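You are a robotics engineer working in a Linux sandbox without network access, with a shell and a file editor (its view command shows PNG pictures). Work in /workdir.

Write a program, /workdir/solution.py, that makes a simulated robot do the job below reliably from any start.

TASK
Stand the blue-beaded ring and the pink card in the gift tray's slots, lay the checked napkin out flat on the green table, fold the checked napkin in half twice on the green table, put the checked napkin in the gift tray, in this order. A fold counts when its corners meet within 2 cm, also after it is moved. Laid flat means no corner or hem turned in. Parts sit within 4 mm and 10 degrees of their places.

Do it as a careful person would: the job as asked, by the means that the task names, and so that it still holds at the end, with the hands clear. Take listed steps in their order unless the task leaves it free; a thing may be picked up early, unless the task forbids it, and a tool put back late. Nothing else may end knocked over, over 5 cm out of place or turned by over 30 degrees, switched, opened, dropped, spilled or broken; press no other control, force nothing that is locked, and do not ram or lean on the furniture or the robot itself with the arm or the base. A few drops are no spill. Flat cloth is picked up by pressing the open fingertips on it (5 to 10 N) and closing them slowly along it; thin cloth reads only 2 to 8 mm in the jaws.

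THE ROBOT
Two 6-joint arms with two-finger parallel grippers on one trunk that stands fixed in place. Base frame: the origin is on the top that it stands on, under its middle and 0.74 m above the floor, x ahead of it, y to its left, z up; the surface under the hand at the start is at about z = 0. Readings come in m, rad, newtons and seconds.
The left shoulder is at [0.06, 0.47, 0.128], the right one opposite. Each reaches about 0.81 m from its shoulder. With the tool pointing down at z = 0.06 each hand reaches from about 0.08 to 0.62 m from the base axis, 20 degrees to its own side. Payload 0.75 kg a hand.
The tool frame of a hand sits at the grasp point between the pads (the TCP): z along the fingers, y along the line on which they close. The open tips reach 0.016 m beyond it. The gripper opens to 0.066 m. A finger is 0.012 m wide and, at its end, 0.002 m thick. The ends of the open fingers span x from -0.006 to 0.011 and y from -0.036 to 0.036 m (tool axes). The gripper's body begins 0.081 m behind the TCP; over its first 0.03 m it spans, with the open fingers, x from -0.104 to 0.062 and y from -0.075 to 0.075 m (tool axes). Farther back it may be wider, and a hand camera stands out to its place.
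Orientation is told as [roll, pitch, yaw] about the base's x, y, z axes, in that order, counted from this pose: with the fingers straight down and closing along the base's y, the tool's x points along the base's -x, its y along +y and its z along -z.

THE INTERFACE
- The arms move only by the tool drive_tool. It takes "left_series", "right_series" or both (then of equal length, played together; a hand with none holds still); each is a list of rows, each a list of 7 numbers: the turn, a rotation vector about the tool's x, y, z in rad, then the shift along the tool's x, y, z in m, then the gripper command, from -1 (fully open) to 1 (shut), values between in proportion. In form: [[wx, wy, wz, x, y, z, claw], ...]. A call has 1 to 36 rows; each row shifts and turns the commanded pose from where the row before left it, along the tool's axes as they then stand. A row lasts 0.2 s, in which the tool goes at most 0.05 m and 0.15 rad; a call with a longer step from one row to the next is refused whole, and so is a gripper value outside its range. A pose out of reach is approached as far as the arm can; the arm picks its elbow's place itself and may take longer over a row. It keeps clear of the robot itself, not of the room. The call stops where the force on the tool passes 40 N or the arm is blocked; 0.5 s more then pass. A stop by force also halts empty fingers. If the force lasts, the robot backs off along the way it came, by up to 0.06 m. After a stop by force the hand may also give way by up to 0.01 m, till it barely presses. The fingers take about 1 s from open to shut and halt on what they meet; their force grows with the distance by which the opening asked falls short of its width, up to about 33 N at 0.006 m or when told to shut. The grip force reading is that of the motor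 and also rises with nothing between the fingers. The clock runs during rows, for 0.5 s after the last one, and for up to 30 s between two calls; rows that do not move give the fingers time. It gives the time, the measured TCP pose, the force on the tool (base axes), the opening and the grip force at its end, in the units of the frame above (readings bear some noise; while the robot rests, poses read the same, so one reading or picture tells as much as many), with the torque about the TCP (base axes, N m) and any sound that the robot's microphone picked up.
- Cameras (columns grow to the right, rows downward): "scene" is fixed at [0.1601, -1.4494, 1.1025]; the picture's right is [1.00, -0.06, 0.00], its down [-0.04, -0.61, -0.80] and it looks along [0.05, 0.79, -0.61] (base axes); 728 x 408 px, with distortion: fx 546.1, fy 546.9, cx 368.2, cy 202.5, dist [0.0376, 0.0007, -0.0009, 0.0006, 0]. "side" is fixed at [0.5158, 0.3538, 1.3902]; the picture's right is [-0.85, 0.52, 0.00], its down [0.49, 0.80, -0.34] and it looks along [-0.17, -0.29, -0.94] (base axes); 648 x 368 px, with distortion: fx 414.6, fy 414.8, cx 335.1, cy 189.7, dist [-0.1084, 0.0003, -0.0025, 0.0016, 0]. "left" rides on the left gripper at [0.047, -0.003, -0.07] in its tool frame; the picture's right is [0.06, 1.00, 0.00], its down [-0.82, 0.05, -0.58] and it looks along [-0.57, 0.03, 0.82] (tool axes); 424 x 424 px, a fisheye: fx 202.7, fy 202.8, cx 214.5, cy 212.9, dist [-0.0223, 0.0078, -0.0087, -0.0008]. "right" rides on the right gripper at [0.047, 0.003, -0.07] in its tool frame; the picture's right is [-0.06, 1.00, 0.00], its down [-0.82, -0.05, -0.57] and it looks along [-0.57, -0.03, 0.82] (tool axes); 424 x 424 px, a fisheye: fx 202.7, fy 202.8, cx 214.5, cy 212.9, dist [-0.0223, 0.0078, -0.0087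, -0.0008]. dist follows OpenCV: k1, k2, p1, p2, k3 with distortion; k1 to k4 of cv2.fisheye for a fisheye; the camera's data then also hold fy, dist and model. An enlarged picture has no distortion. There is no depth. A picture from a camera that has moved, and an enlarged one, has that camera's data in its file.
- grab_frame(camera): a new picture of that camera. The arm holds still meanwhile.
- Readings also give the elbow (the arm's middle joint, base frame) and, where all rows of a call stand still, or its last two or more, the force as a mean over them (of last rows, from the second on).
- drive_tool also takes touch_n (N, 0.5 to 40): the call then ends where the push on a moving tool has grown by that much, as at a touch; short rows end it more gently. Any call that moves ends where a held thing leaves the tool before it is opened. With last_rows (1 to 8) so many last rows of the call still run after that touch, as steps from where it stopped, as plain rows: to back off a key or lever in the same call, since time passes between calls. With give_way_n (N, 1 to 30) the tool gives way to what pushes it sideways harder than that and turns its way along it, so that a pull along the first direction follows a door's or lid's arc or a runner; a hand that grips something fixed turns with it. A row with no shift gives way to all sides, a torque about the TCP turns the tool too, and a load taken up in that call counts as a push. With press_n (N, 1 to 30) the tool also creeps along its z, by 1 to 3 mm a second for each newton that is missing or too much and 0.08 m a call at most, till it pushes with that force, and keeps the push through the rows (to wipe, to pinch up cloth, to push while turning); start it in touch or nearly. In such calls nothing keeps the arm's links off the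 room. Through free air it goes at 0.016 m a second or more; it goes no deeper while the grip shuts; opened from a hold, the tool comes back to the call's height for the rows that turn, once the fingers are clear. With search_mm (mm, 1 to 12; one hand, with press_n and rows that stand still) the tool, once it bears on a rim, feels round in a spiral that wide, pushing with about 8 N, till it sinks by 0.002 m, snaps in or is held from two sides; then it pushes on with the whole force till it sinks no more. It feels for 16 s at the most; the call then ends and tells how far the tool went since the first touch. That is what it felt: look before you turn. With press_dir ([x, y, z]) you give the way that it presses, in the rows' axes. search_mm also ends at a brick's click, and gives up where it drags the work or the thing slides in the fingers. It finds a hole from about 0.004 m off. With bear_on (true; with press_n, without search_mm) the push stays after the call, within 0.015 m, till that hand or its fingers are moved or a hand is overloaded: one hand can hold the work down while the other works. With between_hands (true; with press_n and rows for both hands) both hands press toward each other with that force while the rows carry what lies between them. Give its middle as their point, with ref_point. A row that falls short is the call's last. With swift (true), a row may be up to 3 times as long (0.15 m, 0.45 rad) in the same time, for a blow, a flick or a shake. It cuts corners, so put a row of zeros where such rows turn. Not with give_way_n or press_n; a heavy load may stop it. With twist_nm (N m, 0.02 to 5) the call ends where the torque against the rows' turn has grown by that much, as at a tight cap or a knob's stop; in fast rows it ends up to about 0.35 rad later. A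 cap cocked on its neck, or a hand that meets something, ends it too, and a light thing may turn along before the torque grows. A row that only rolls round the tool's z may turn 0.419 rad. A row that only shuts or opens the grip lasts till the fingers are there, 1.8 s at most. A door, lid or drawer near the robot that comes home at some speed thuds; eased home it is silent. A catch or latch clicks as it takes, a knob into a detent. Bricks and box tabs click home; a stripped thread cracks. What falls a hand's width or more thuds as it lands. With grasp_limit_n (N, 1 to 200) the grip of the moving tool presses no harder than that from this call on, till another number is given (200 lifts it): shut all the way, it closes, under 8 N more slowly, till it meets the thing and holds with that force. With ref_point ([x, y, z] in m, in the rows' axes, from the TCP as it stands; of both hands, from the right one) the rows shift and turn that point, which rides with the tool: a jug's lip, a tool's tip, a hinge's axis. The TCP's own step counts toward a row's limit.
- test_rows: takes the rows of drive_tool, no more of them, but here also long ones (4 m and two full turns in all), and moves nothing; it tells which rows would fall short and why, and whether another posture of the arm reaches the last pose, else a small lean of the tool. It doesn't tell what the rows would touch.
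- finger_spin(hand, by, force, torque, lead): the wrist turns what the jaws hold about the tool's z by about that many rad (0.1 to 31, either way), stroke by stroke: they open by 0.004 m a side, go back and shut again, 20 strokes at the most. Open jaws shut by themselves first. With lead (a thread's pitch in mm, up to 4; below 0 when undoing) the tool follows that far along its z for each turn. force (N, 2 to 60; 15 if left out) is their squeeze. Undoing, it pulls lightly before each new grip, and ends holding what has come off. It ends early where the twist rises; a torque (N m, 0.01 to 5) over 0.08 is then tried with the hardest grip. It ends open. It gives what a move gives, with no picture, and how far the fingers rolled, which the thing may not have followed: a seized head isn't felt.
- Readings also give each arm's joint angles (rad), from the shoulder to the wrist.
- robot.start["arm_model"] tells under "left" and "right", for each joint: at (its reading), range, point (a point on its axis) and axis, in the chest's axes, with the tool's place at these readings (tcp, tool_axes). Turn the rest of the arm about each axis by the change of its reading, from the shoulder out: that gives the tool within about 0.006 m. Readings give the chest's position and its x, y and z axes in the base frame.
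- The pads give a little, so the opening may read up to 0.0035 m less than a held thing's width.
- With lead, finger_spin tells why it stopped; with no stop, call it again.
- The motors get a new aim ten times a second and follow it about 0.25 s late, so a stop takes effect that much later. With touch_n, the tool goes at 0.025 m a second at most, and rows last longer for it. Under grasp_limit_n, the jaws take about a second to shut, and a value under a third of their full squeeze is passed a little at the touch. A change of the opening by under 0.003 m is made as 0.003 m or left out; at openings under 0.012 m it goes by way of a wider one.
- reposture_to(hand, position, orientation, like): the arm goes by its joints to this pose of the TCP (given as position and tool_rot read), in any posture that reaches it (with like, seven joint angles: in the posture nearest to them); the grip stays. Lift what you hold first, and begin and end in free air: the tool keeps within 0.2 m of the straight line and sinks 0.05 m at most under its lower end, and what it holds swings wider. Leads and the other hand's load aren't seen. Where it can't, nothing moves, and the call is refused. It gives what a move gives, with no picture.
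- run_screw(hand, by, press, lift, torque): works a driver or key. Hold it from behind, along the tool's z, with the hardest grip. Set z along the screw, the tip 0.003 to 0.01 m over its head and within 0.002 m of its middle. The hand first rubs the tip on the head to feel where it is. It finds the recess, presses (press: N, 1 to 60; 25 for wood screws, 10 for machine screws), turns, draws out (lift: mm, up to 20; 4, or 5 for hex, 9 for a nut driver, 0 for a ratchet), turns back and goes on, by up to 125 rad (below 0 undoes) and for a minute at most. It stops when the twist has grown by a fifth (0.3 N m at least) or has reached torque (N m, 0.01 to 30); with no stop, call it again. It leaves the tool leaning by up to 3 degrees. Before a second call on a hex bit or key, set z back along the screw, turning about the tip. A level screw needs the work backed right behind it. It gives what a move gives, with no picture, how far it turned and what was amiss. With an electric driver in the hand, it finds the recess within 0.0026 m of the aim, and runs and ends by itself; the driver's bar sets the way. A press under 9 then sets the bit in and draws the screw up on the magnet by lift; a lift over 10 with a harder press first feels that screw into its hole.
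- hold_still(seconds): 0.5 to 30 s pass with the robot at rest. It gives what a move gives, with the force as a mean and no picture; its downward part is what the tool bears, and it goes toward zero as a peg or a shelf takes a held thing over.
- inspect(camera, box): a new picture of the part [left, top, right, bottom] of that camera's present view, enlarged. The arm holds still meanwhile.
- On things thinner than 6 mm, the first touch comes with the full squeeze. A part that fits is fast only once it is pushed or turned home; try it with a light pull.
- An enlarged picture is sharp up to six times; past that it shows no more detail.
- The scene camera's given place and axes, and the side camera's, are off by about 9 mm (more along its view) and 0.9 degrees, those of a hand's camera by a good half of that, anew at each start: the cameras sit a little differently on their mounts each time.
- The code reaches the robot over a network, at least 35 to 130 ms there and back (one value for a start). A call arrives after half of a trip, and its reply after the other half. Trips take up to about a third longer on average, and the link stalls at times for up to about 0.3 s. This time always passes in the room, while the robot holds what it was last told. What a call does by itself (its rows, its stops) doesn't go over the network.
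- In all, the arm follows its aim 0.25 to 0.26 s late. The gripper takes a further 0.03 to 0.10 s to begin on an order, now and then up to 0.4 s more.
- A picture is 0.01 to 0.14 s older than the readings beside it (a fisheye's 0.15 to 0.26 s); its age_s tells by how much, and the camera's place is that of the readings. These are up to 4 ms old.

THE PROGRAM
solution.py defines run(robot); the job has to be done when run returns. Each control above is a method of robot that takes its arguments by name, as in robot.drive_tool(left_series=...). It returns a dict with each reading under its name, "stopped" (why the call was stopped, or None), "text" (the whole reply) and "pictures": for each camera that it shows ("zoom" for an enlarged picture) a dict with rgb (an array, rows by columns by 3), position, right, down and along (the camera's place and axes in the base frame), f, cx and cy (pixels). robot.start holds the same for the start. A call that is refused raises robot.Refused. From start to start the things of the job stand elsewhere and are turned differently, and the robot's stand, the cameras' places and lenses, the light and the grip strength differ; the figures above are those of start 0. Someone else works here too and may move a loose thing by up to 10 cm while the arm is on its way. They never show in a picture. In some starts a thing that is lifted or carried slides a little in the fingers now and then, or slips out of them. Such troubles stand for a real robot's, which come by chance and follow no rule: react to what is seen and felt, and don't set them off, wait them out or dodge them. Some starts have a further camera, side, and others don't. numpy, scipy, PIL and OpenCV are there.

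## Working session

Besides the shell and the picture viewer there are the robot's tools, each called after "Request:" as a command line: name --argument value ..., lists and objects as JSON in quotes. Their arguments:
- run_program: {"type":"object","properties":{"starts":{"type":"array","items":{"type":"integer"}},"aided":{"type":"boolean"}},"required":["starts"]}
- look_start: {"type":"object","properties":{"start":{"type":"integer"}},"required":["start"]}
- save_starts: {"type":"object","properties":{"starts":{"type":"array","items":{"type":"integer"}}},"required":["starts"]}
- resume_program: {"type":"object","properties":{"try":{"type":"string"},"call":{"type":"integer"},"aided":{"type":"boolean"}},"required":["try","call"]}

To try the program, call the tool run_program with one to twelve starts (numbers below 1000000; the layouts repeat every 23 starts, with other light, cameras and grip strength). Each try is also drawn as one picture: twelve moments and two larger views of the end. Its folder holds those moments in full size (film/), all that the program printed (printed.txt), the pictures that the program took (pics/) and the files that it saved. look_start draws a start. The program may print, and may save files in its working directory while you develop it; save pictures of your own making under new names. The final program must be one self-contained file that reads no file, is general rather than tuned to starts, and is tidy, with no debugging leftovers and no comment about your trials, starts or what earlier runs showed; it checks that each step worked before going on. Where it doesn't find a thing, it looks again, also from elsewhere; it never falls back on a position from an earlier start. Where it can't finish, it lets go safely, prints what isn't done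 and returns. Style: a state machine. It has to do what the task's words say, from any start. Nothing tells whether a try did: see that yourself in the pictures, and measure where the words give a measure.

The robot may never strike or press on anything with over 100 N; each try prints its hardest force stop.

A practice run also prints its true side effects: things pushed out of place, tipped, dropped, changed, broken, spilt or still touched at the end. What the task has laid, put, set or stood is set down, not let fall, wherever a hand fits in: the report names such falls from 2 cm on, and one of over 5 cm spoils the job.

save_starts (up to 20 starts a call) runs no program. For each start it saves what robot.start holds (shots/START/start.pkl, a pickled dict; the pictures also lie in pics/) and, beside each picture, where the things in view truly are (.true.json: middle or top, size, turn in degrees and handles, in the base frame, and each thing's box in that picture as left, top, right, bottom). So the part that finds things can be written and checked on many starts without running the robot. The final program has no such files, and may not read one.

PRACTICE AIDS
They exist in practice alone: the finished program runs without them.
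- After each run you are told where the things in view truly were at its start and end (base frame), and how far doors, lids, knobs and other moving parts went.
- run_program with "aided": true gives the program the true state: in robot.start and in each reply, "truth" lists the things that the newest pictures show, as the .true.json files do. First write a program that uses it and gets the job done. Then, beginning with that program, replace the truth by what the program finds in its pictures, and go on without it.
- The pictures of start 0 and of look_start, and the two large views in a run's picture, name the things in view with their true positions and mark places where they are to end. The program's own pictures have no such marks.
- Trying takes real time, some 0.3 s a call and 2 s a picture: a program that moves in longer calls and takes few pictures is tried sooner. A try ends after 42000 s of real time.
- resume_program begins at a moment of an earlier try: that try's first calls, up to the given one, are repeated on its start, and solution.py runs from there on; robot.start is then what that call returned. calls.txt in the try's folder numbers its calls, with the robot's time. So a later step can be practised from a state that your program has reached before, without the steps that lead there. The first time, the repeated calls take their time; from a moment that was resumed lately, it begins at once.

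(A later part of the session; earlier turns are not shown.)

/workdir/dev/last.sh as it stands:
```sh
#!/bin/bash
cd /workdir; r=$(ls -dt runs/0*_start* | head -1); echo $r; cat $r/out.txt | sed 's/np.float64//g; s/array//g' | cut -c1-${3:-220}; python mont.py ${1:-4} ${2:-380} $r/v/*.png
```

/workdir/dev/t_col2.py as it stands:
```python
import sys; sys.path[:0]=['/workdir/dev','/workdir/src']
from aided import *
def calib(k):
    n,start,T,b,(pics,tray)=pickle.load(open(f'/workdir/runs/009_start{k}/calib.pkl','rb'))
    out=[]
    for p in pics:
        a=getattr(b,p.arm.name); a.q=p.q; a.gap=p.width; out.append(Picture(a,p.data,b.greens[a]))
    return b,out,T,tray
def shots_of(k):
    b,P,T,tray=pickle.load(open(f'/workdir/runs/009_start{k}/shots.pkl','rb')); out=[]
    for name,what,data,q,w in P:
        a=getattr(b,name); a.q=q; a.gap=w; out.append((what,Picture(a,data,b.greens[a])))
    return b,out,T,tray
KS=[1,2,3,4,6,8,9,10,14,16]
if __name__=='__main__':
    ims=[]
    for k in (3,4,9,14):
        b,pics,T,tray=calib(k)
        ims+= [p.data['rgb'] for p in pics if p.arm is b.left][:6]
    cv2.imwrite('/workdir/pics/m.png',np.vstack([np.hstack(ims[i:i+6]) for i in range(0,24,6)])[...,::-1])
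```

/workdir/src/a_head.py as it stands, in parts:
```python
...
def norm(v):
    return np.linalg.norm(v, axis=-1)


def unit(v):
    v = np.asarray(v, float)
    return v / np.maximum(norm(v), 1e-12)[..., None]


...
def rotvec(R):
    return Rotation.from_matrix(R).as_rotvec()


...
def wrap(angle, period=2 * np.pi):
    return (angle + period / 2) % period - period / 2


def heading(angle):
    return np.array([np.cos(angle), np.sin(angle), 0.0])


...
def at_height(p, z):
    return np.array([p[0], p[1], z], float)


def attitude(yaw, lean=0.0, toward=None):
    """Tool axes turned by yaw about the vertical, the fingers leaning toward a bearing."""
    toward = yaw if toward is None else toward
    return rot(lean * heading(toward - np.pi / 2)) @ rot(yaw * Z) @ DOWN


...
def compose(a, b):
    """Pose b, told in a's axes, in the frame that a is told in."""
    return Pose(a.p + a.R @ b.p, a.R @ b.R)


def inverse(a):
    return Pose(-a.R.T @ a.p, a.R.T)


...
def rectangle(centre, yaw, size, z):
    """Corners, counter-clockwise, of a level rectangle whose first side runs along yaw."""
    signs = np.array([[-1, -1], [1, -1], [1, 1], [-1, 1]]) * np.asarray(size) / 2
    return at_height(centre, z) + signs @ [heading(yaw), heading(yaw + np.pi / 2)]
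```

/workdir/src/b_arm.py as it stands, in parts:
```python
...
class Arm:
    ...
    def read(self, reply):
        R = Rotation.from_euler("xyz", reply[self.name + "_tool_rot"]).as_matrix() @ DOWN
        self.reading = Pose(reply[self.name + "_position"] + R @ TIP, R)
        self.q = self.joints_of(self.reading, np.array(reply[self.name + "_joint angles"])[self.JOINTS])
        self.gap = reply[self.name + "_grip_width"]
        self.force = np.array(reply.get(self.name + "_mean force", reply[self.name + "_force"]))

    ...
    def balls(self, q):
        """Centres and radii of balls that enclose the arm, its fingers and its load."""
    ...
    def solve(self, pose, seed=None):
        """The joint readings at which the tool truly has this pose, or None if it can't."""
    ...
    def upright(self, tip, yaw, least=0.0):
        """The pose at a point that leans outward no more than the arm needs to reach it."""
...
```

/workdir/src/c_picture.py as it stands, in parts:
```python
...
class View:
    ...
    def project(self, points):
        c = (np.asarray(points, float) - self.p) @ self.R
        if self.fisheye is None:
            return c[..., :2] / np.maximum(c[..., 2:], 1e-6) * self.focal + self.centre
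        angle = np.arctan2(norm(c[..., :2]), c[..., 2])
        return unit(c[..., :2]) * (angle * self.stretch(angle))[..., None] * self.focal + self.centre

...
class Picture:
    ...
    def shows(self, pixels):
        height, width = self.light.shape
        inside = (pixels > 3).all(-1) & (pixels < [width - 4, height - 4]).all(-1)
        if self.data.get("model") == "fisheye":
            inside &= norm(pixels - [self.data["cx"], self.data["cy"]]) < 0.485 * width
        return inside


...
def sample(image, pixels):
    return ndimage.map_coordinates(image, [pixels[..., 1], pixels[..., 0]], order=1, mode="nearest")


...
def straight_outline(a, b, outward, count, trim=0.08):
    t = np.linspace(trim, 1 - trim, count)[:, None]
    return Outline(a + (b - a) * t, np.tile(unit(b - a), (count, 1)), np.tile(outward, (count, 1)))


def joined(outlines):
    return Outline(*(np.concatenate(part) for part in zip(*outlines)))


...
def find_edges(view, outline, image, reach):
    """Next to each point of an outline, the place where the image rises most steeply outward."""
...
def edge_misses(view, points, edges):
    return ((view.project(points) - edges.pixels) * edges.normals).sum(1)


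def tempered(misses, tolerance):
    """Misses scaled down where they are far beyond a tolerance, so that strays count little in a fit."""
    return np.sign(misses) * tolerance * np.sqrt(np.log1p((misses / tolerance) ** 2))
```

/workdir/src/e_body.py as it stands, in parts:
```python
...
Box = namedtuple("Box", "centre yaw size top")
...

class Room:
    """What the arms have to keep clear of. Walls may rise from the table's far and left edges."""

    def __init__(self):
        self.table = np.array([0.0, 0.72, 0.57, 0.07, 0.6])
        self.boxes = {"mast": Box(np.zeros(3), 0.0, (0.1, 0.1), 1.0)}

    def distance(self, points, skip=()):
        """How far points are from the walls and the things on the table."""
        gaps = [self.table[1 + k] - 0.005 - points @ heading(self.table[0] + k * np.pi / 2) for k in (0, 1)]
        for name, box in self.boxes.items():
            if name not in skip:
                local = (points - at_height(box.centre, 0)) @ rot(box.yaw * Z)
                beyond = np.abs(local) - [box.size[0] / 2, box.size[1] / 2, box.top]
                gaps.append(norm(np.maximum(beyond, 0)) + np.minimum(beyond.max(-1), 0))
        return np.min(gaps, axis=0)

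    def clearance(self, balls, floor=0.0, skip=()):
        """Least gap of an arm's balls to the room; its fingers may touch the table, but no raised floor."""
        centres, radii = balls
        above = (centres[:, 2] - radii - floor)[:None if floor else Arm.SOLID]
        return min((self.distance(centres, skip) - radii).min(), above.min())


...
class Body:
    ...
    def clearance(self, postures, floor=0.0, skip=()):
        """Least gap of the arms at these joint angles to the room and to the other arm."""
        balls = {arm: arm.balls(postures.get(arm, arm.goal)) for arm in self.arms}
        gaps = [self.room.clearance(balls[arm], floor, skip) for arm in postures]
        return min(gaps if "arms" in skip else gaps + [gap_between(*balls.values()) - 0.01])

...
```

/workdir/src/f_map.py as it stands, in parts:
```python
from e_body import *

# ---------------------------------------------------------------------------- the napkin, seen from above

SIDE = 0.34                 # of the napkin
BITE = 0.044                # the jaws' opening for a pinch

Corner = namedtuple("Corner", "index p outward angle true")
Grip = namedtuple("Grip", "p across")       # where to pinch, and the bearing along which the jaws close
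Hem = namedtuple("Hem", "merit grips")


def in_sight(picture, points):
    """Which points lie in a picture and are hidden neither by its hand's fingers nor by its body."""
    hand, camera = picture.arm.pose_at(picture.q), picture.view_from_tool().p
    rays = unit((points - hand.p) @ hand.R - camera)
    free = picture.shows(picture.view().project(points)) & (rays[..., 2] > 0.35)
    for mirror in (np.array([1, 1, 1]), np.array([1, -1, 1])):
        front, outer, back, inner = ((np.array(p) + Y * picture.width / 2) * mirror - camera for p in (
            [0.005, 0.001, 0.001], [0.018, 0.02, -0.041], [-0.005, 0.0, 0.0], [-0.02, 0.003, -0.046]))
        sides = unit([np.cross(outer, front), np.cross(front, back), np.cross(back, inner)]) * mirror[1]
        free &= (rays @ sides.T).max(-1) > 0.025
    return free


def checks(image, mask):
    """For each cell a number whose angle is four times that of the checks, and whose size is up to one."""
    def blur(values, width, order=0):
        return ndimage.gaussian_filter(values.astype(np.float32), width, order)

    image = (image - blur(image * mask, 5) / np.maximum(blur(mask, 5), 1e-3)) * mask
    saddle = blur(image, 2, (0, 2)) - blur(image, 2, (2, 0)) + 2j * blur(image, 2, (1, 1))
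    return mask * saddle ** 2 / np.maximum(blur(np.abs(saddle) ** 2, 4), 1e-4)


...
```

View /workdir/pics/m.png

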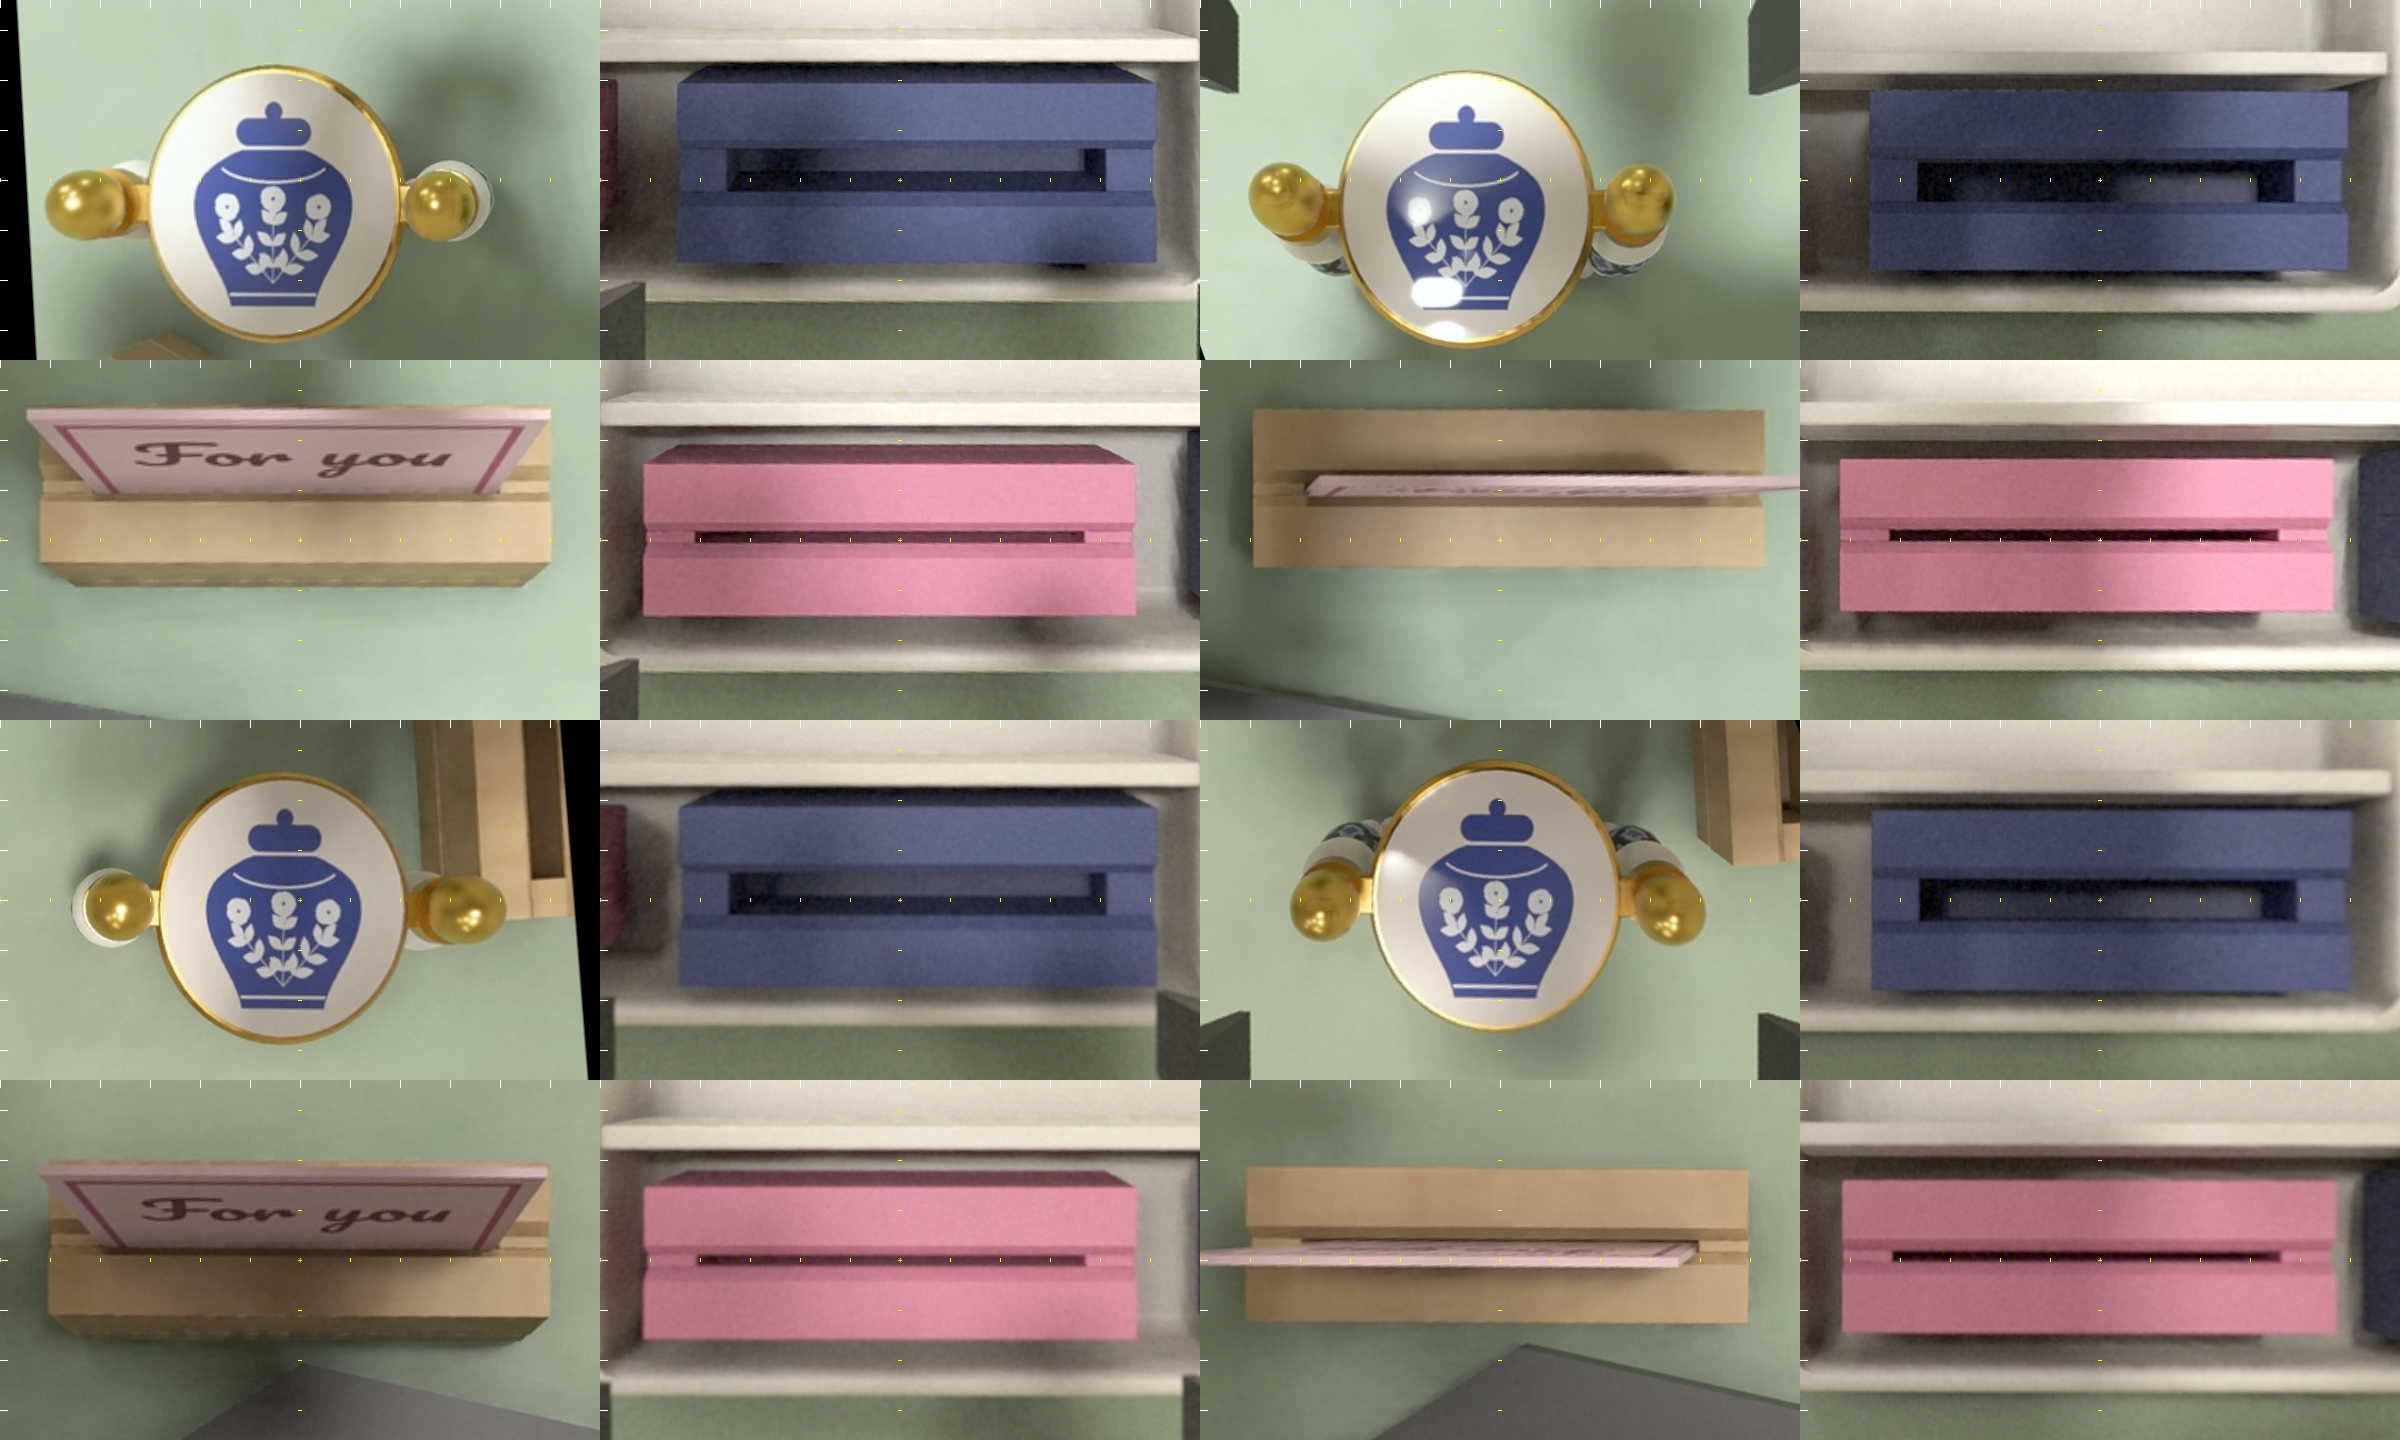

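```bash
cd /workdir/dev; cat > t_near.py <<'E'
from t_col2 import *
b,pics,T,tray=calib(6); L=b.left; L.errors[:]=0
print(L.limits, L.shoulder)
for z in (0.012,0.055,0.09,0.125,0.2):
  row=[]
  for r in (0.11,0.13,0.15,0.17,0.19,0.22,0.25,0.3):
    p=at_height(L.shoulder+r*heading(-1.1),z); ok=[];ok2=[]
    for lean in np.arange(-1.0,0.8,0.05):
        q=L.solve(Pose(p,attitude(-1.1,lean)))
        if q is not None:
            ok.append(lean)
    row.append('r%.2f %s'%(r,(int(np.degrees(min(ok))),int(np.degrees(max(ok)))) if ok else None))
  print(z,*row)
for k in (1,2,6):
    b,pics,T,tray=calib(k); L=b.left; t=T['blue-beaded ring']; p=at_height(t['centre'],0.125)
    for h in (0,np.pi,np.pi/2,-np.pi/2):
        P=L.upright(p,np.radians(t['yaw'])+h); q=L.solve(P)
        print(k,np.degrees(np.arccos(-P.R[2,2])).round(),q, None if q is None else b.room.clearance(L.balls(q)))
E
python t_near.py
cat > t_col3.py <<'E'
from t_col2 import *
for k in KS:
    b,P,T,tray=shots_of(k)
    navy=at_height(tray,0.031)+0.1225*heading(tray[2])+0.0575*heading(tray[2]+np.pi/2); pink=navy-0.115*heading(tray[2]+np.pi/2)
    from scipy.cluster.vq import kmeans2
    out=[]
    for what,p in P:
        if p.arm.name=='left':
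            m=(p.light>0.3)&~((abs(p.red)<0.07)&(abs(p.blue)<0.08))
            x=np.c_[p.red[m],p.blue[m]]
            H,e1,e2=np.histogram2d(x[:,0],x[:,1],bins=[np.arange(-0.6,1.2,0.02),np.arange(-2,1.5,0.02)])
            H=ndimage.gaussian_filter(H,1.5); pk=np.argwhere((H==ndimage.maximum_filter(H,9))&(H>12))
            print(k,what[:4],[(round(e1[i]+.01,2),round(e2[j]+.01,2),int(H[i,j])) for i,j in pk].__str__().replace('np.float64',''))
E
python t_col3.py | sed 's/[()]//g'
```

```text
[[-3.0543  3.0543]
 [-1.8151  1.2217]
 [ 0.0349  3.1067]
 [-3.0543  3.0543]
 [-1.8326  2.1991]
 [-3.0543  3.0543]] [0.0598 0.47   0.128 ]
0.012 r0.11 (-57, 22) r0.13 (-57, 25) r0.15 (-57, 28) r0.17 (-57, 31) r0.19 (-57, 34) r0.22 (-57, 28) r0.25 (-57, 28) r0.30 (-57, 25)
0.055 r0.11 (-57, 28) r0.13 (-57, 34) r0.15 (-57, 42) r0.17 (-57, 42) r0.19 (-57, 42) r0.22 (-57, 42) r0.25 (-57, 40) r0.30 (-57, 34)
0.09 r0.11 (-57, 28) r0.13 (-57, 34) r0.15 (-57, 42) r0.17 (-57, 42) r0.19 (-57, 42) r0.22 (-57, 42) r0.25 (-57, 42) r0.30 (-57, 42)
0.125 r0.11 (-57, 28) r0.13 (-57, 34) r0.15 (-57, 42) r0.17 (-57, 42) r0.19 (-57, 42) r0.22 (-57, 42) r0.25 (-57, 42) r0.30 (-54, 42)
0.2 r0.11 (-54, 28) r0.13 (-54, 34) r0.15 (-51, 42) r0.17 (-51, 42) r0.19 (-48, 42) r0.22 (-45, 42) r0.25 (-42, 42) r0.30 (-37, 42)
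1 0.0 [ 1.2631 -0.4317  2.2977  0.0311  1.2512  2.4755] -0.014583818240648763
1 0.0 [ 1.2837 -0.4114  2.2821  0.03    1.2477 -0.6452] -0.009814158204285398
1 0.0 [ 1.2865 -0.4297  2.2961  0.0299  1.2508 -2.2131] -0.014907165863452157
1 0.0 [ 1.2608 -0.4134  2.2836  0.0313  1.248   0.9024] -0.009524478415762608
2 0.0 [ 1.0548 -0.6371  2.4268  0.0629  1.3481  2.4296] -0.05153967946633538
2 0.0 [ 1.0821 -0.6156  2.4144  0.0619  1.34   -0.6845] -0.04898653903656132
2 0.0 [ 1.085  -0.6355  2.4257  0.0618  1.3474 -2.2524] -0.053727716928623506
2 0.0 [ 1.0528 -0.6172  2.4154  0.063   1.3407  0.8567] -0.0469199852677938
6 0.0 [ 1.2149 -0.5418  2.3735  0.0238  1.2984 -2.2863] -0.03663922872824872
6 0.0 [ 1.1875 -0.5236  2.3615  0.025   1.2933  0.8277] -0.03052575950318355
6 0.0 [ 1.2134 -0.5228  2.3609  0.0239  1.293  -0.717 ] -0.031731107444073994
6 0.0 [ 1.1883 -0.5427  2.3741  0.025   1.2986  2.3993] -0.03535781860129901
1 pink [-0.13, 0.63, 18, 0.01, -0.11, 663, 0.01, 0.33, 59, 0.33, -0.13, 364, 0.35, 0.13, 236]
1 pink [0.01, -0.11, 1439, 0.01, 0.29, 63, 0.09, 0.13, 38, 0.33, -0.11, 412, 0.33, 0.09, 53]
2 pink [0.01, -0.09, 718, 0.33, 0.17, 251, 0.35, -0.15, 353]
2 pink [0.01, -0.09, 1236, 0.33, -0.11, 281, 0.33, 0.19, 53]
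3 blue [-0.07, 0.89, 57, 0.01, -0.11, 2096, 0.19, 0.05, 309, 0.33, -0.29, 247, 0.39, -0.67, 14, 0.41, -1.01, 49, 0.43, -0.81, 14]
3 blue [-0.01, 0.77, 27, 0.01, -0.11, 2148, 0.19, 0.07, 351, 0.29, -0.11, 530, 0.41, -0.99, 49]
3 pink [0.01, -0.11, 706, 0.11, 0.17, 1902, 0.33, -0.13, 330, 0.35, 0.13, 291]
3 pink [0.01, -0.11, 1733, 0.11, 0.19, 1603, 0.31, -0.09, 334, 0.35, 0.13, 67]
4 pink [-0.09, 0.65, 19, 0.01, 0.39, 61, 0.09, 0.01, 36, 0.11, 0.23, 43, 0.33, 0.21, 244, 0.35, -0.11, 294]
6 pink [0.01, -0.09, 404, 0.11, 0.17, 468, 0.33, -0.13, 376, 0.33, 0.17, 189]
6 pink [0.01, -0.09, 1122, 0.11, 0.19, 724, 0.33, -0.11, 294, 0.33, 0.19, 53]
8 pink [-0.11, 0.63, 69, 0.01, -0.09, 525, 0.01, 0.35, 248, 0.11, 0.17, 173, 0.31, -0.13, 514, 0.33, 0.13, 232]
8 pink [-0.09, 0.59, 58, 0.01, -0.09, 901, 0.03, 0.33, 216, 0.11, 0.17, 140, 0.31, -0.11, 388, 0.31, 0.17, 59]
9 pink [0.01, -0.09, 660, 0.11, 0.15, 15, 0.33, -0.15, 395, 0.33, 0.17, 262]
9 pink [-0.01, 0.19, 16, 0.01, -0.09, 1063, 0.33, 0.17, 60, 0.37, -0.21, 301]
10 pink [0.01, -0.09, 552, 0.13, 0.17, 498, 0.31, -0.13, 548, 0.35, 0.15, 210]
10 pink [0.01, -0.09, 629, 0.11, 0.17, 484, 0.31, -0.09, 451, 0.31, 0.19, 54]
14 pink [-0.09, 0.57, 18, 0.01, -0.11, 587, 0.03, 0.31, 82, 0.13, 0.13, 35, 0.33, -0.13, 352, 0.35, 0.11, 198]
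14 pink [0.01, -0.09, 573, 0.31, 0.19, 51, 0.33, -0.15, 537, 0.35, 0.05, 49]
16 blue [-0.11, 0.93, 36, 0.01, -0.11, 380, 0.17, 0.11, 522, 0.35, -0.21, 165, 0.41, -1.05, 45]
16 blue [-0.05, 0.85, 19, 0.03, -0.11, 966, 0.17, 0.09, 453, 0.29, -0.47, 12, 0.35, -0.21, 456, 0.41, -1.05, 32, 0.43, -0.87, 16]
16 pink [0.01, -0.09, 253, 0.13, 0.17, 2454, 0.31, -0.11, 167, 0.37, 0.15, 259]
16 pink [0.01, -0.09, 194, 0.13, 0.17, 1780, 0.31, 0.19, 70, 0.33, -0.15, 641]
```

```bash
cd /workdir; python - <<'E'
import re
s=open('src/f_map.py').read()
# split the generic part off the napkin's top view
a=s.index('def in_sight'); b=s.index('def checks')
insight=s[a:b]
s=s[:a]+s[b:]
s=s.replace('from e_body import *','from f_things import *')
open('src/f_map.py','w').write(s)
open('src/f_things.py','w').write('''from e_body import *

# ---------------------------------------------------------------------------- finding the rigid things

RING = Box(np.zeros(3), 0.0, (0.088, 0.058), 0.076)
BLOCK = Box(np.zeros(3), 0.0, (0.099, 0.037), 0.030)        # the wooden one that belongs to the ring
STAND = Box(np.zeros(3), 0.0, (0.099, 0.031), 0.026)
MEDALLION = np.array([0.0254, 0.0277, 0.0655])              # half axes and height of its white face
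KNOB = np.array([0.035, 0.0, 0.069])                        # middle of a gold ball, beside the medallion
CARD_TOP = 0.068
CELL = 0.002                                                # of maps that show the table from above


'''+insight+'''def sight_weight(picture, points):
    """How well a picture shows each point of a level grid."""
    view = picture.view()
    free = in_sight(picture, points) & (sample(picture.light, view.project(points)) > 0.25)
    distance = norm(points - view.p)
    return np.minimum(ndimage.distance_transform_edt(free) / 10, 1) ** 2 * (view.p[2] / distance) ** 4 / distance ** 2


def grid(centre, size, level):
    cells = np.moveaxis(np.indices((*(np.array(size) / CELL).astype(int), 1)), 0, -1)[:, :, 0]
    return at_height(np.asarray(centre[:2]) - np.asarray(size) / 2, level) + CELL * cells


def is_wood(picture):
    return (picture.red > 0.22) & (picture.red < 0.5) & (picture.blue < 0.0) & (picture.blue > -0.42)


def is_card(picture):
    return (picture.red > 0.26) & (picture.blue > 0.03) & (picture.light > 0.2)


def is_gold(picture):
    return (picture.red > 0.2) & (picture.blue < -0.5) & (picture.light > 0.2)


def is_blue(picture):
    return (picture.red < 0.1) & (picture.blue > 0.45) & (picture.light > 0.3)


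class Search:
    """Looks for shapes of known colours in a square of the table, as several pictures show it from above."""

    YAWS = np.arange(0, np.pi, np.pi / 36)

    def __init__(self, pictures, room, centre, side):
        self.pictures, self.points = pictures, grid(centre, (side, side), 0.0)
        self.free = room.on_table(self.points) > 0.015

    def share(self, test, level):
        """For each cell at a level, the share of the views in which it passes a colour test."""
        points = self.points + level * Z
        weights = [sight_weight(picture, points) for picture in self.pictures]
        passed = [sample(test(picture) * 1.0, picture.view().project(points)) for picture in self.pictures]
        return (np.sum(np.multiply(weights, passed), 0) / (np.sum(weights, 0) + 0.1)).astype(np.float32)

    def mean(self, share, size, offset=0.0):
        """For each yaw and cell, the mean of a share in a rectangle so far along the yaw."""
        local = grid((0, 0), (61.01 * CELL,) * 2, 0.0) + [CELL / 2, CELL / 2, 0]
        kernels = [(np.abs((local @ rot(yaw * Z))[..., :2] - [offset, 0]) <= np.array(size) / 2).all(-1) for yaw in self.YAWS]
        return np.array([cv2.filter2D(share, -1, kernel / kernel.sum()) for kernel in kernels])

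    def best(self, score, shape, least):
        k, i, j = np.unravel_index(np.argmax(score * self.free), score.shape)
        print('   best', shape.size, score[k, i, j].round(2))
        return shape._replace(centre=self.points[i, j], yaw=self.YAWS[k]) if score[k, i, j] > least else None

    def ring(self):
        gold, blue = self.share(is_gold, KNOB[2]), self.share(is_blue, MEDALLION[2])
        knobs = np.minimum(*(self.mean(gold, (0.009, 0.009), sign * KNOB[0]) for sign in (1, -1)))
        return self.best(np.minimum(knobs, 1.5 * self.mean(blue, (0.026, 0.04))), RING, 0.25)

    def wooden(self, shape):
        wood = self.share(lambda picture: is_wood(picture) | is_card(picture), shape.top - 0.004)
        return 2 * self.mean(wood, shape.size) - 1.2 * self.mean(wood, np.add(shape.size, 0.016))

    def stand(self):
        """The stand with the card in it."""
        card = self.mean(self.share(is_card, CARD_TOP - 0.015), (0.07, 0.004))
        return self.best(np.minimum(self.wooden(STAND), 3 * card) + 0.3 * card, STAND, 0.5)

    def empty(self, shape, others):
        """A wooden block that is none of the others."""
        score = self.wooden(shape)
        for other in others:
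            score[:, box_distance(other, self.points) < 0.012] = 0
        return self.best(score, shape, 0.5)


def frame_of(box):
    return Pose(box.centre, rot(box.yaw * Z))


def placed(outline, frame):
    return Outline(frame.p + outline.points @ frame.R.T, outline.along @ frame.R.T, outline.outward @ frame.R.T)


def round_outline(centre, first, second, count):
    """An ellipse with these half axes."""
    angle = np.linspace(0, 2 * np.pi, count, endpoint=False)[:, None]
    outward = np.cos(angle) * first + np.sin(angle) * second
    return Outline(centre + outward, unit(np.cos(angle) * second - np.sin(angle) * first), unit(outward))


def ring_edges(picture, camera):
    """Outlines in the ring's own frame, each with an image that rises across it and tests of both sides."""
    gold = is_gold(picture)
    face = round_outline(MEDALLION[2] * Z, MEDALLION[0] * X, MEDALLION[1] * Y, 60)
    edges = [(face, np.minimum(-picture.blue, 0.8), (np.abs(picture.blue - 0.1) < 0.2) & (picture.red > 0.08), None)]
    for knob in (KNOB, KNOB * [-1, 1, 1]):
        across = unit(np.cross(knob - camera, Y))
        ball = round_outline(knob, 0.0068 * across, 0.0068 * unit(np.cross(knob - camera, across)), 24)
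        edges.append((ball, np.maximum(picture.blue, -0.8), gold, ~gold))
    return edges


def box_edges(box, image, inside, outside, feet):
    """Like ring_edges, the silhouette of a box; without feet, only its upper edges."""
    def edges(picture, camera):
        corners, outlines = rectangle((0, 0), 0.0, box.size, box.top), []
        for k in range(4):
            outward = heading((k - 1) * np.pi / 2)
            drop = box.top * Z * ((camera - corners[k]) @ outward > 0.002)
            if feet or not drop.any():
                line = straight_outline(corners[k] - drop, corners[(k + 1) % 4] - drop, outward, 24 - 6 * (k % 2), 0.04)
                outlines.append(Outline(*(part[np.abs(line.points[:, 1]) > 0.006] for part in line)))
        return [(joined(outlines), image(picture), inside(picture), outside(picture))]
    return edges


def wood_edges(box):
    return box_edges(box, lambda picture: -picture.red, is_wood, lambda picture: picture.red < 0.1, True)


def refine(picture, frame, edges_of, spread=(0.01, 0.01, 0.002, 1e-4, 1e-4, 0.1)):
    """Fit a thing's frame to its edges in a picture, given the spread of its shift and turn.

    Returns the frame and the share of the edges that agree with it."""
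    view, spread = picture.view(), np.array(spread)
    pixel = norm(frame.p - view.p) / view.focal[0]

    def moved(x):
        return compose(frame, Pose(x[:3], rot(x[3:])))

    def misses(x):
        p, R = moved(x)
        return edge_misses(view, p + points @ R.T, edges) * pixel

    x = np.zeros(6)
    for reach in (0.009, 0.006, 0.003, 0.0015):
        parts, count = [], 0
        for outline, image, inside, outside in edges_of(picture, compose(inverse(moved(x)), Pose(view.p, view.R)).p):
            found = find_edges(view, placed(outline, moved(x)), image, round(reach / pixel))
            clear = (found.step > 0.08) & picture.shows(found.pixels)
            for test, sign in ((inside, -1), (outside, 1)):
                if test is not None:
                    clear &= sample(test * 1.0, found.pixels + sign * 5 * found.normals) > 0.5
            parts.append([part[clear] for part in (outline.points, *found)])
            count += len(clear)
        points, *edges = map(np.concatenate, zip(*parts))
        edges = Edges(*edges)
        x = least_squares(lambda x: np.r_[tempered(misses(x), reach / 5) / 0.0004, x / spread], x, x_scale=spread).x
    refine.last = edges, misses(x)
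    return moved(x), (np.abs(misses(x)) < 0.0007).sum() / count
''')
s=open('src/e_body.py').read()
s=s.replace('''class Room:''','''def box_distance(box, points):
    local = (points - at_height(box.centre, 0)) @ rot(box.yaw * Z)
    beyond = np.abs(local) - [box.size[0] / 2, box.size[1] / 2, box.top]
    return norm(np.maximum(beyond, 0)) + np.minimum(beyond.max(-1), 0)


class Room:''')
s=s.replace('''        for name, box in self.boxes.items():
            if name not in skip:
                local = (points - at_height(box.centre, 0)) @ rot(box.yaw * Z)
                beyond = np.abs(local) - [box.size[0] / 2, box.size[1] / 2, box.top]
                gaps.append(norm(np.maximum(beyond, 0)) + np.minimum(beyond.max(-1), 0))
        return np.min(gaps, axis=0)
''','''        return np.min(gaps + [box_distance(box, points) for name, box in self.boxes.items() if name not in skip], axis=0)

    def on_table(self, points):
        """How far points are inside the table's edges."""
        return np.min([self.table[1 + k] - points @ heading(self.table[0] + k * np.pi / 2) for k in range(4)], axis=0)
''')
open('src/e_body.py','w').write(s)
E
cd dev; cat > t_find.py <<'E'
from t_col2 import *
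for k in KS:
    b,pics,T,tray=calib(k); t0=time.time()
    S=Search([p for p in pics if p.arm is b.left],b.room,(0.25,0.25),0.64)
    r=S.ring(); s=S.stand(); e=S.empty(BLOCK,[s] if s else [])
    print(k,[None if x is None else ((x.centre[:2]-T[n]['centre'][:2])*1e3).round().tolist()+[round(wrap(np.degrees(x.yaw)-T[n]['yaw'],180))] for x,n in((r,'blue-beaded ring'),(s,'card stand'),(e,'ring block'))],round(time.time()-t0,1))
E
python t_find.py | tr '\n' ' ' | sed 's/  *best//g; s/(0[^)]*)//g; s/\] \([0-9.]*\) /] \1\n/g'
```

```text
  0.63  1.45  1.02 1 [[-1.0, -2.0, 2], [-3.0, -1.0, -1], [-2.0, 1.0, 0]] 8.6
 0.67  1.39  0.97 2 [[2.0, 1.0, 3], [0.0, -2.0, 2], [2.0, 1.0, 0]] 14.2
 0.76  1.39  0.97 3 [[8.0, -1.0, 1], [8.0, -1.0, 0], [8.0, 1.0, 0]] 13.5
 0.9  1.43  0.99 4 [[7.0, -1.0, 3], [7.0, 0.0, 2], [4.0, 1.0, 0]] 13.7
 0.55  1.41  0.95 6 [[1.0, -2.0, -4], [1.0, -3.0, 3], [0.0, 1.0, 0]] 14.4
 0.71  1.4  0.99 8 [[4.0, 0.0, 2], [4.0, 2.0, -2], [6.0, 3.0, 0]] 14.8
 0.63  1.31  1.01 9 [[3.0, -1.0, 3], [0.0, -2.0, 0], [0.0, 3.0, 0]] 14.9
 0.78  1.34  0.96 10 [[4.0, 1.0, -4], [-3.0, 2.0, 6], [2.0, 3.0, 0]] 14.9
 0.2  1.42  0.88 14 [None, [-2.0, 5.0, 3], [-2.0, 7.0, 0]] 14.7
 0.82  1.33  0.98 16 [[-1.0, -2.0, -1], [7.0, -4.0, 3], [-46.0, 151.0, -30]] 14.4
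```

```bash
cd /workdir; python - <<'E'
s=open('src/f_things.py').read()
s=s.replace('''    def wooden(self, shape):
        wood = self.share(lambda picture: is_wood(picture) | is_card(picture), shape.top - 0.004)
''','''    def wooden(self, shape, test=is_wood):
        wood = self.share(test, shape.top - 0.004)
''')
s=s.replace('''        return self.best(np.minimum(self.wooden(STAND), 3 * card) + 0.3 * card, STAND, 0.5)''','''        wood = self.wooden(STAND, lambda picture: is_wood(picture) | is_card(picture))
        return self.best(np.minimum(wood, 3 * card) + 0.3 * card, STAND, 0.7)''')
s=s.replace('self.points) < 0.012] = 0','self.points) < 0.018] = 0').replace('RING, 0.25)','RING, 0.35)')
s=s.replace("        print('   best', shape.size, score[k, i, j].round(2))\n","        print('   best', shape.size[1], score[k, i, j].round(2))\n")
open('src/f_things.py','w').write(s)
s=open('src/e_body.py').read()
s=s.replace('''{"mast": Box(np.zeros(3), 0.0, (0.1, 0.1), 1.0)}''','''{"mast": Box(np.zeros(3), 0.0, (0.05, 0.05), 1.0),
                      "mast's foot": Box(np.zeros(3), 0.0, (0.1, 0.1), 0.1)}''')
open('src/e_body.py','w').write(s)
E
cd dev; python - <<'E'
from t_col2 import *
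# the mast as the survey pictures show it
ims=[]
for k in (3,9):
  b,pics,T,tray=calib(k)
  for p in [pics[8],pics[3]]:
    im=cv2.resize(p.data['rgb'],None,fx=2,fy=2).copy(); v=p.view(); c=v.p
    side=unit(np.cross(at_height(c,0),Z))
    for z in np.arange(0,0.7,0.025):
        for r,col in((0.025,(255,0,0)),(0.05,(255,255,0))):
            for s in(1,-1): cv2.circle(im,tuple((v.project(z*Z+s*r*side+[0.004,0,0])*2+.5).astype(int).tolist()),2,col,-1)
    ims.append(im[300:,:])
cv2.imwrite('/workdir/pics/m.png',np.vstack([np.hstack(ims[:2]),np.hstack(ims[2:])])[...,::-1])
E
```

```text
(no output)
```

View /workdir/pics/m.png

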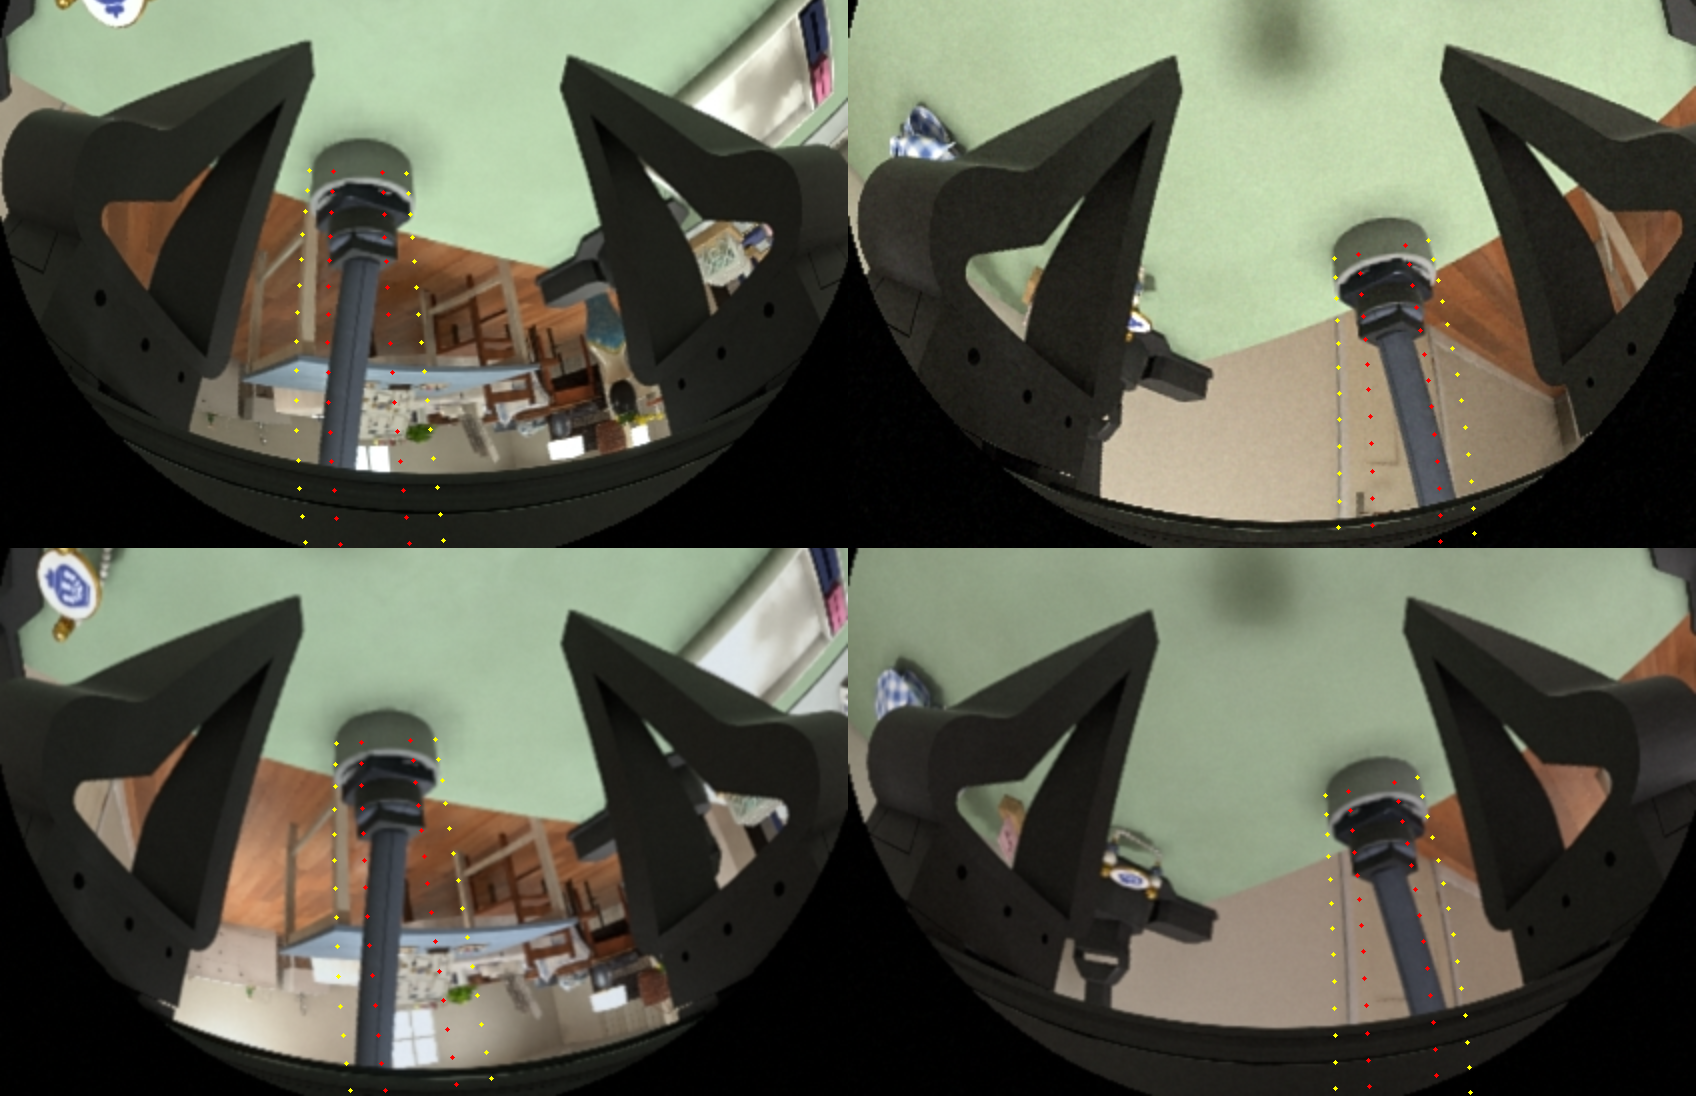

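```bash
cd /workdir; sed -i 's/{"mast": Box(np.zeros(3), 0.0, (0.05, 0.05), 1.0),/{"mast": Box(-0.02 * X, 0.0, (0.09, 0.045), 1.0),/' src/e_body.py
cat >> src/f_things.py <<'E'


SLOTTED = {"ring": Box(np.array([0.1225, 0.0575, 0.0]), np.pi / 2, (0.099, 0.037), 0.0305),      # in the tray's frame
           "card": Box(np.array([0.1225, -0.0575, 0.0]), np.pi / 2, (0.099, 0.031), 0.0305)}


def slot_edges(name):
    def tint(picture):
        return picture.blue if name == "ring" else picture.red + 0.1

    return box_edges(SLOTTED[name], lambda picture: -tint(picture), lambda picture: tint(picture) > 0.62,
                     lambda picture: (np.abs(tint(picture) - 0.3) < 0.3) & (picture.red > 0.05), False)


def slot_frame(tray, name):
    return compose(Pose(at_height(tray, 0), rot(tray[2] * Z)), frame_of(SLOTTED[name]))
E
cd dev; cat >> aided.py <<'E'

def fitpic(p,frame=None,size=300):
    im=p.data['rgb'].copy(); e,m=refine.last
    for u,k in zip(e.pixels,m): cv2.circle(im,tuple(np.round(u).astype(int).tolist()),2,(0,255,0) if abs(k)<0.0007 else (255,0,0),-1)
    return im
def told(f,g=None):
    if g is not None: f=compose(inverse(g),f)
    return '%s %s'%((f.p*1e3).round(1),np.degrees(rotvec(f.R)).round(1))
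E
cat > t_fit.py <<'E'
from t_col2 import *
ims=[]
for k in KS:
    b,P,T,tray=shots_of(k)
    for what,p in P:
        t=T['card stand' if 'card' in what else what]; n='ring' if 'ring' in what else 'card'
        if p.arm.name=='left': f0=Pose(at_height(t['centre'],0),rot(np.radians(t['yaw'])*Z)); ed=ring_edges if n=='ring' else wood_edges(STAND)
        else: f0=slot_frame(tray,n); ed=slot_edges(n)
        f,q=refine(p,f0,ed); print(k,p.arm.name,n,told(f,f0),round(q,2),'rms %.2f'%(1e3*np.median(abs(refine.last[1]))))
        if k in(3,16,4): ims.append(cv2.resize(fitpic(p),(400,400)))
while len(ims)%6: ims.append(0*ims[0])
print(p.light.shape)
cv2.imwrite('/workdir/pics/m.png',np.vstack([np.hstack(ims[i:i+6]) for i in range(0,len(ims),6)])[...,::-1])
E
python t_fit.py | sort -k2,3 -s
```

```text
(424, 424)
1 left card [ 0.1 -2.6 -2.9] [ 0.   0.  -0.4] 0.82 rms 0.09
1 left card [-0.9 -2.8  0.7] [-0.   0.  -0.4] 1.0 rms 0.09
2 left card [-1.2  1.4 -1.6] [0.  0.  0.1] 0.84 rms 0.09
2 left card [-1.9  0.9  1. ] [-0. -0.  0.] 1.0 rms 0.09
3 left card [-1.4  0.1  4.9] [ 0.   0.  -2.3] 0.13 rms 0.33
3 left card [-0.2  9.   6.1] [-0.  -0.  -0.1] 1.0 rms 0.09
4 left card [-2.5  3.4 -0.6] [0.  0.  0.4] 0.81 rms 0.07
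6 left card [-1.6  0.9  0.2] [0.  0.  0.6] 0.82 rms 0.07
6 left card [-0.8  0.7  2.6] [-0.  -0.   0.4] 1.0 rms 0.10
8 left card [-2.6  3.9 -0. ] [ 0.  -0.   0.2] 0.81 rms 0.06
8 left card [-3.4  3.5  3.5] [-0. -0.  0.] 0.93 rms 0.15
9 left card [-2.6  1.  -2. ] [0.  0.  0.9] 0.82 rms 0.06
9 left card [-2.5  0.8  1.7] [-0.  -0.   0.8] 1.0 rms 0.12
10 left card [-2.6  1.2 -0.9] [0.  0.  0.1] 0.82 rms 0.06
10 left card [-3.4  0.8  2.4] [ 0. -0.  0.] 0.93 rms 0.09
14 left card [-4.9 -0.9 -1.1] [0.  0.  0.8] 0.82 rms 0.08
14 left card [-4.8 -2.1  1.7] [0.  0.  0.7] 1.0 rms 0.05
16 left card [-0.5  2.6  3.2] [-0.  -0.  -0.1] 0.56 rms 0.08
16 left card [-0.1  1.6  3. ] [-0.   0.  -0.3] 1.0 rms 0.10
3 left ring [-7.4 -5.   1.6] [ 0.   0.  -0.4] 0.74 rms 0.29
3 left ring [-7.4 -4.2  2.5] [-0.  0. -0.] 0.66 rms 0.33
16 left ring [-0.7 -1.6 -1.4] [ 0.  -0.  -0.6] 0.76 rms 0.29
16 left ring [-0.6 -2.3  0.5] [ 0.  -0.  -0.6] 0.66 rms 0.32
1 right card [-2.1  0.   1.1] [-0.   0.   0.1] 0.93 rms 0.06
1 right card [-2.2  1.1  0.9] [-0.  0.  0.] 0.68 rms 0.22
2 right card [-2.8 -0.7  1.1] [-0.  0.  0.] 0.93 rms 0.06
2 right card [-1.7  0.4  0.8] [-0.   0.   0.1] 0.72 rms 0.18
3 right card [-2.4  0.1  0.9] [-0.   0.   0.1] 1.0 rms 0.10
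3 right card [-2.9  1.4  0.9] [0. 0. 0.] 0.62 rms 0.22
4 right card [-3.1  0.8  3.9] [-0.   0.   0.2] 0.89 rms 0.05
6 right card [-2.6  0.   1. ] [-0. -0.  0.] 0.89 rms 0.07
6 right card [-3.   0.1  0.7] [-0.  0. -0.] 0.93 rms 0.19
8 right card [-3.   0.7  2.5] [-0.  -0.   0.1] 0.89 rms 0.06
8 right card [-2.4  0.3  1.6] [-0.   0.   0.1] 0.9 rms 0.16
9 right card [-2.7  1.3  1.4] [-0.  0.  0.] 1.0 rms 0.07
9 right card [-3.4  0.8  1.2] [-0.   0.  -0.1] 0.72 rms 0.18
10 right card [-3.1  0.6  1.6] [-0.  0.  0.] 0.93 rms 0.06
10 right card [-2.7 -0.1  1. ] [-0.  0. -0.] 0.65 rms 0.19
14 right card [-1.9  0.4  2.1] [-0.   0.  -0.1] 1.0 rms 0.07
14 right card [-1.9  0.8  2.4] [-0.   0.  -0.2] 0.87 rms 0.23
16 right card [-2.3 -0.5  1.3] [-0.   0.  -0.1] 1.0 rms 0.09
16 right card [-2.5  0.9  1.3] [-0.   0.  -0.2] 0.72 rms 0.24
3 right ring [3.6 0.  0. ] [ 0.   0.  -0.1] 0.79 rms 0.08
3 right ring [ 1.9 -0.1  2.1] [0.  0.  0.2] 0.49 rms 0.19
16 right ring [ 3.5 -0.7 -0.3] [ 0.   0.  -0.1] 0.94 rms 0.07
16 right ring [3.6 0.4 0.8] [0. 0. 0.] 0.6 rms 0.23
```

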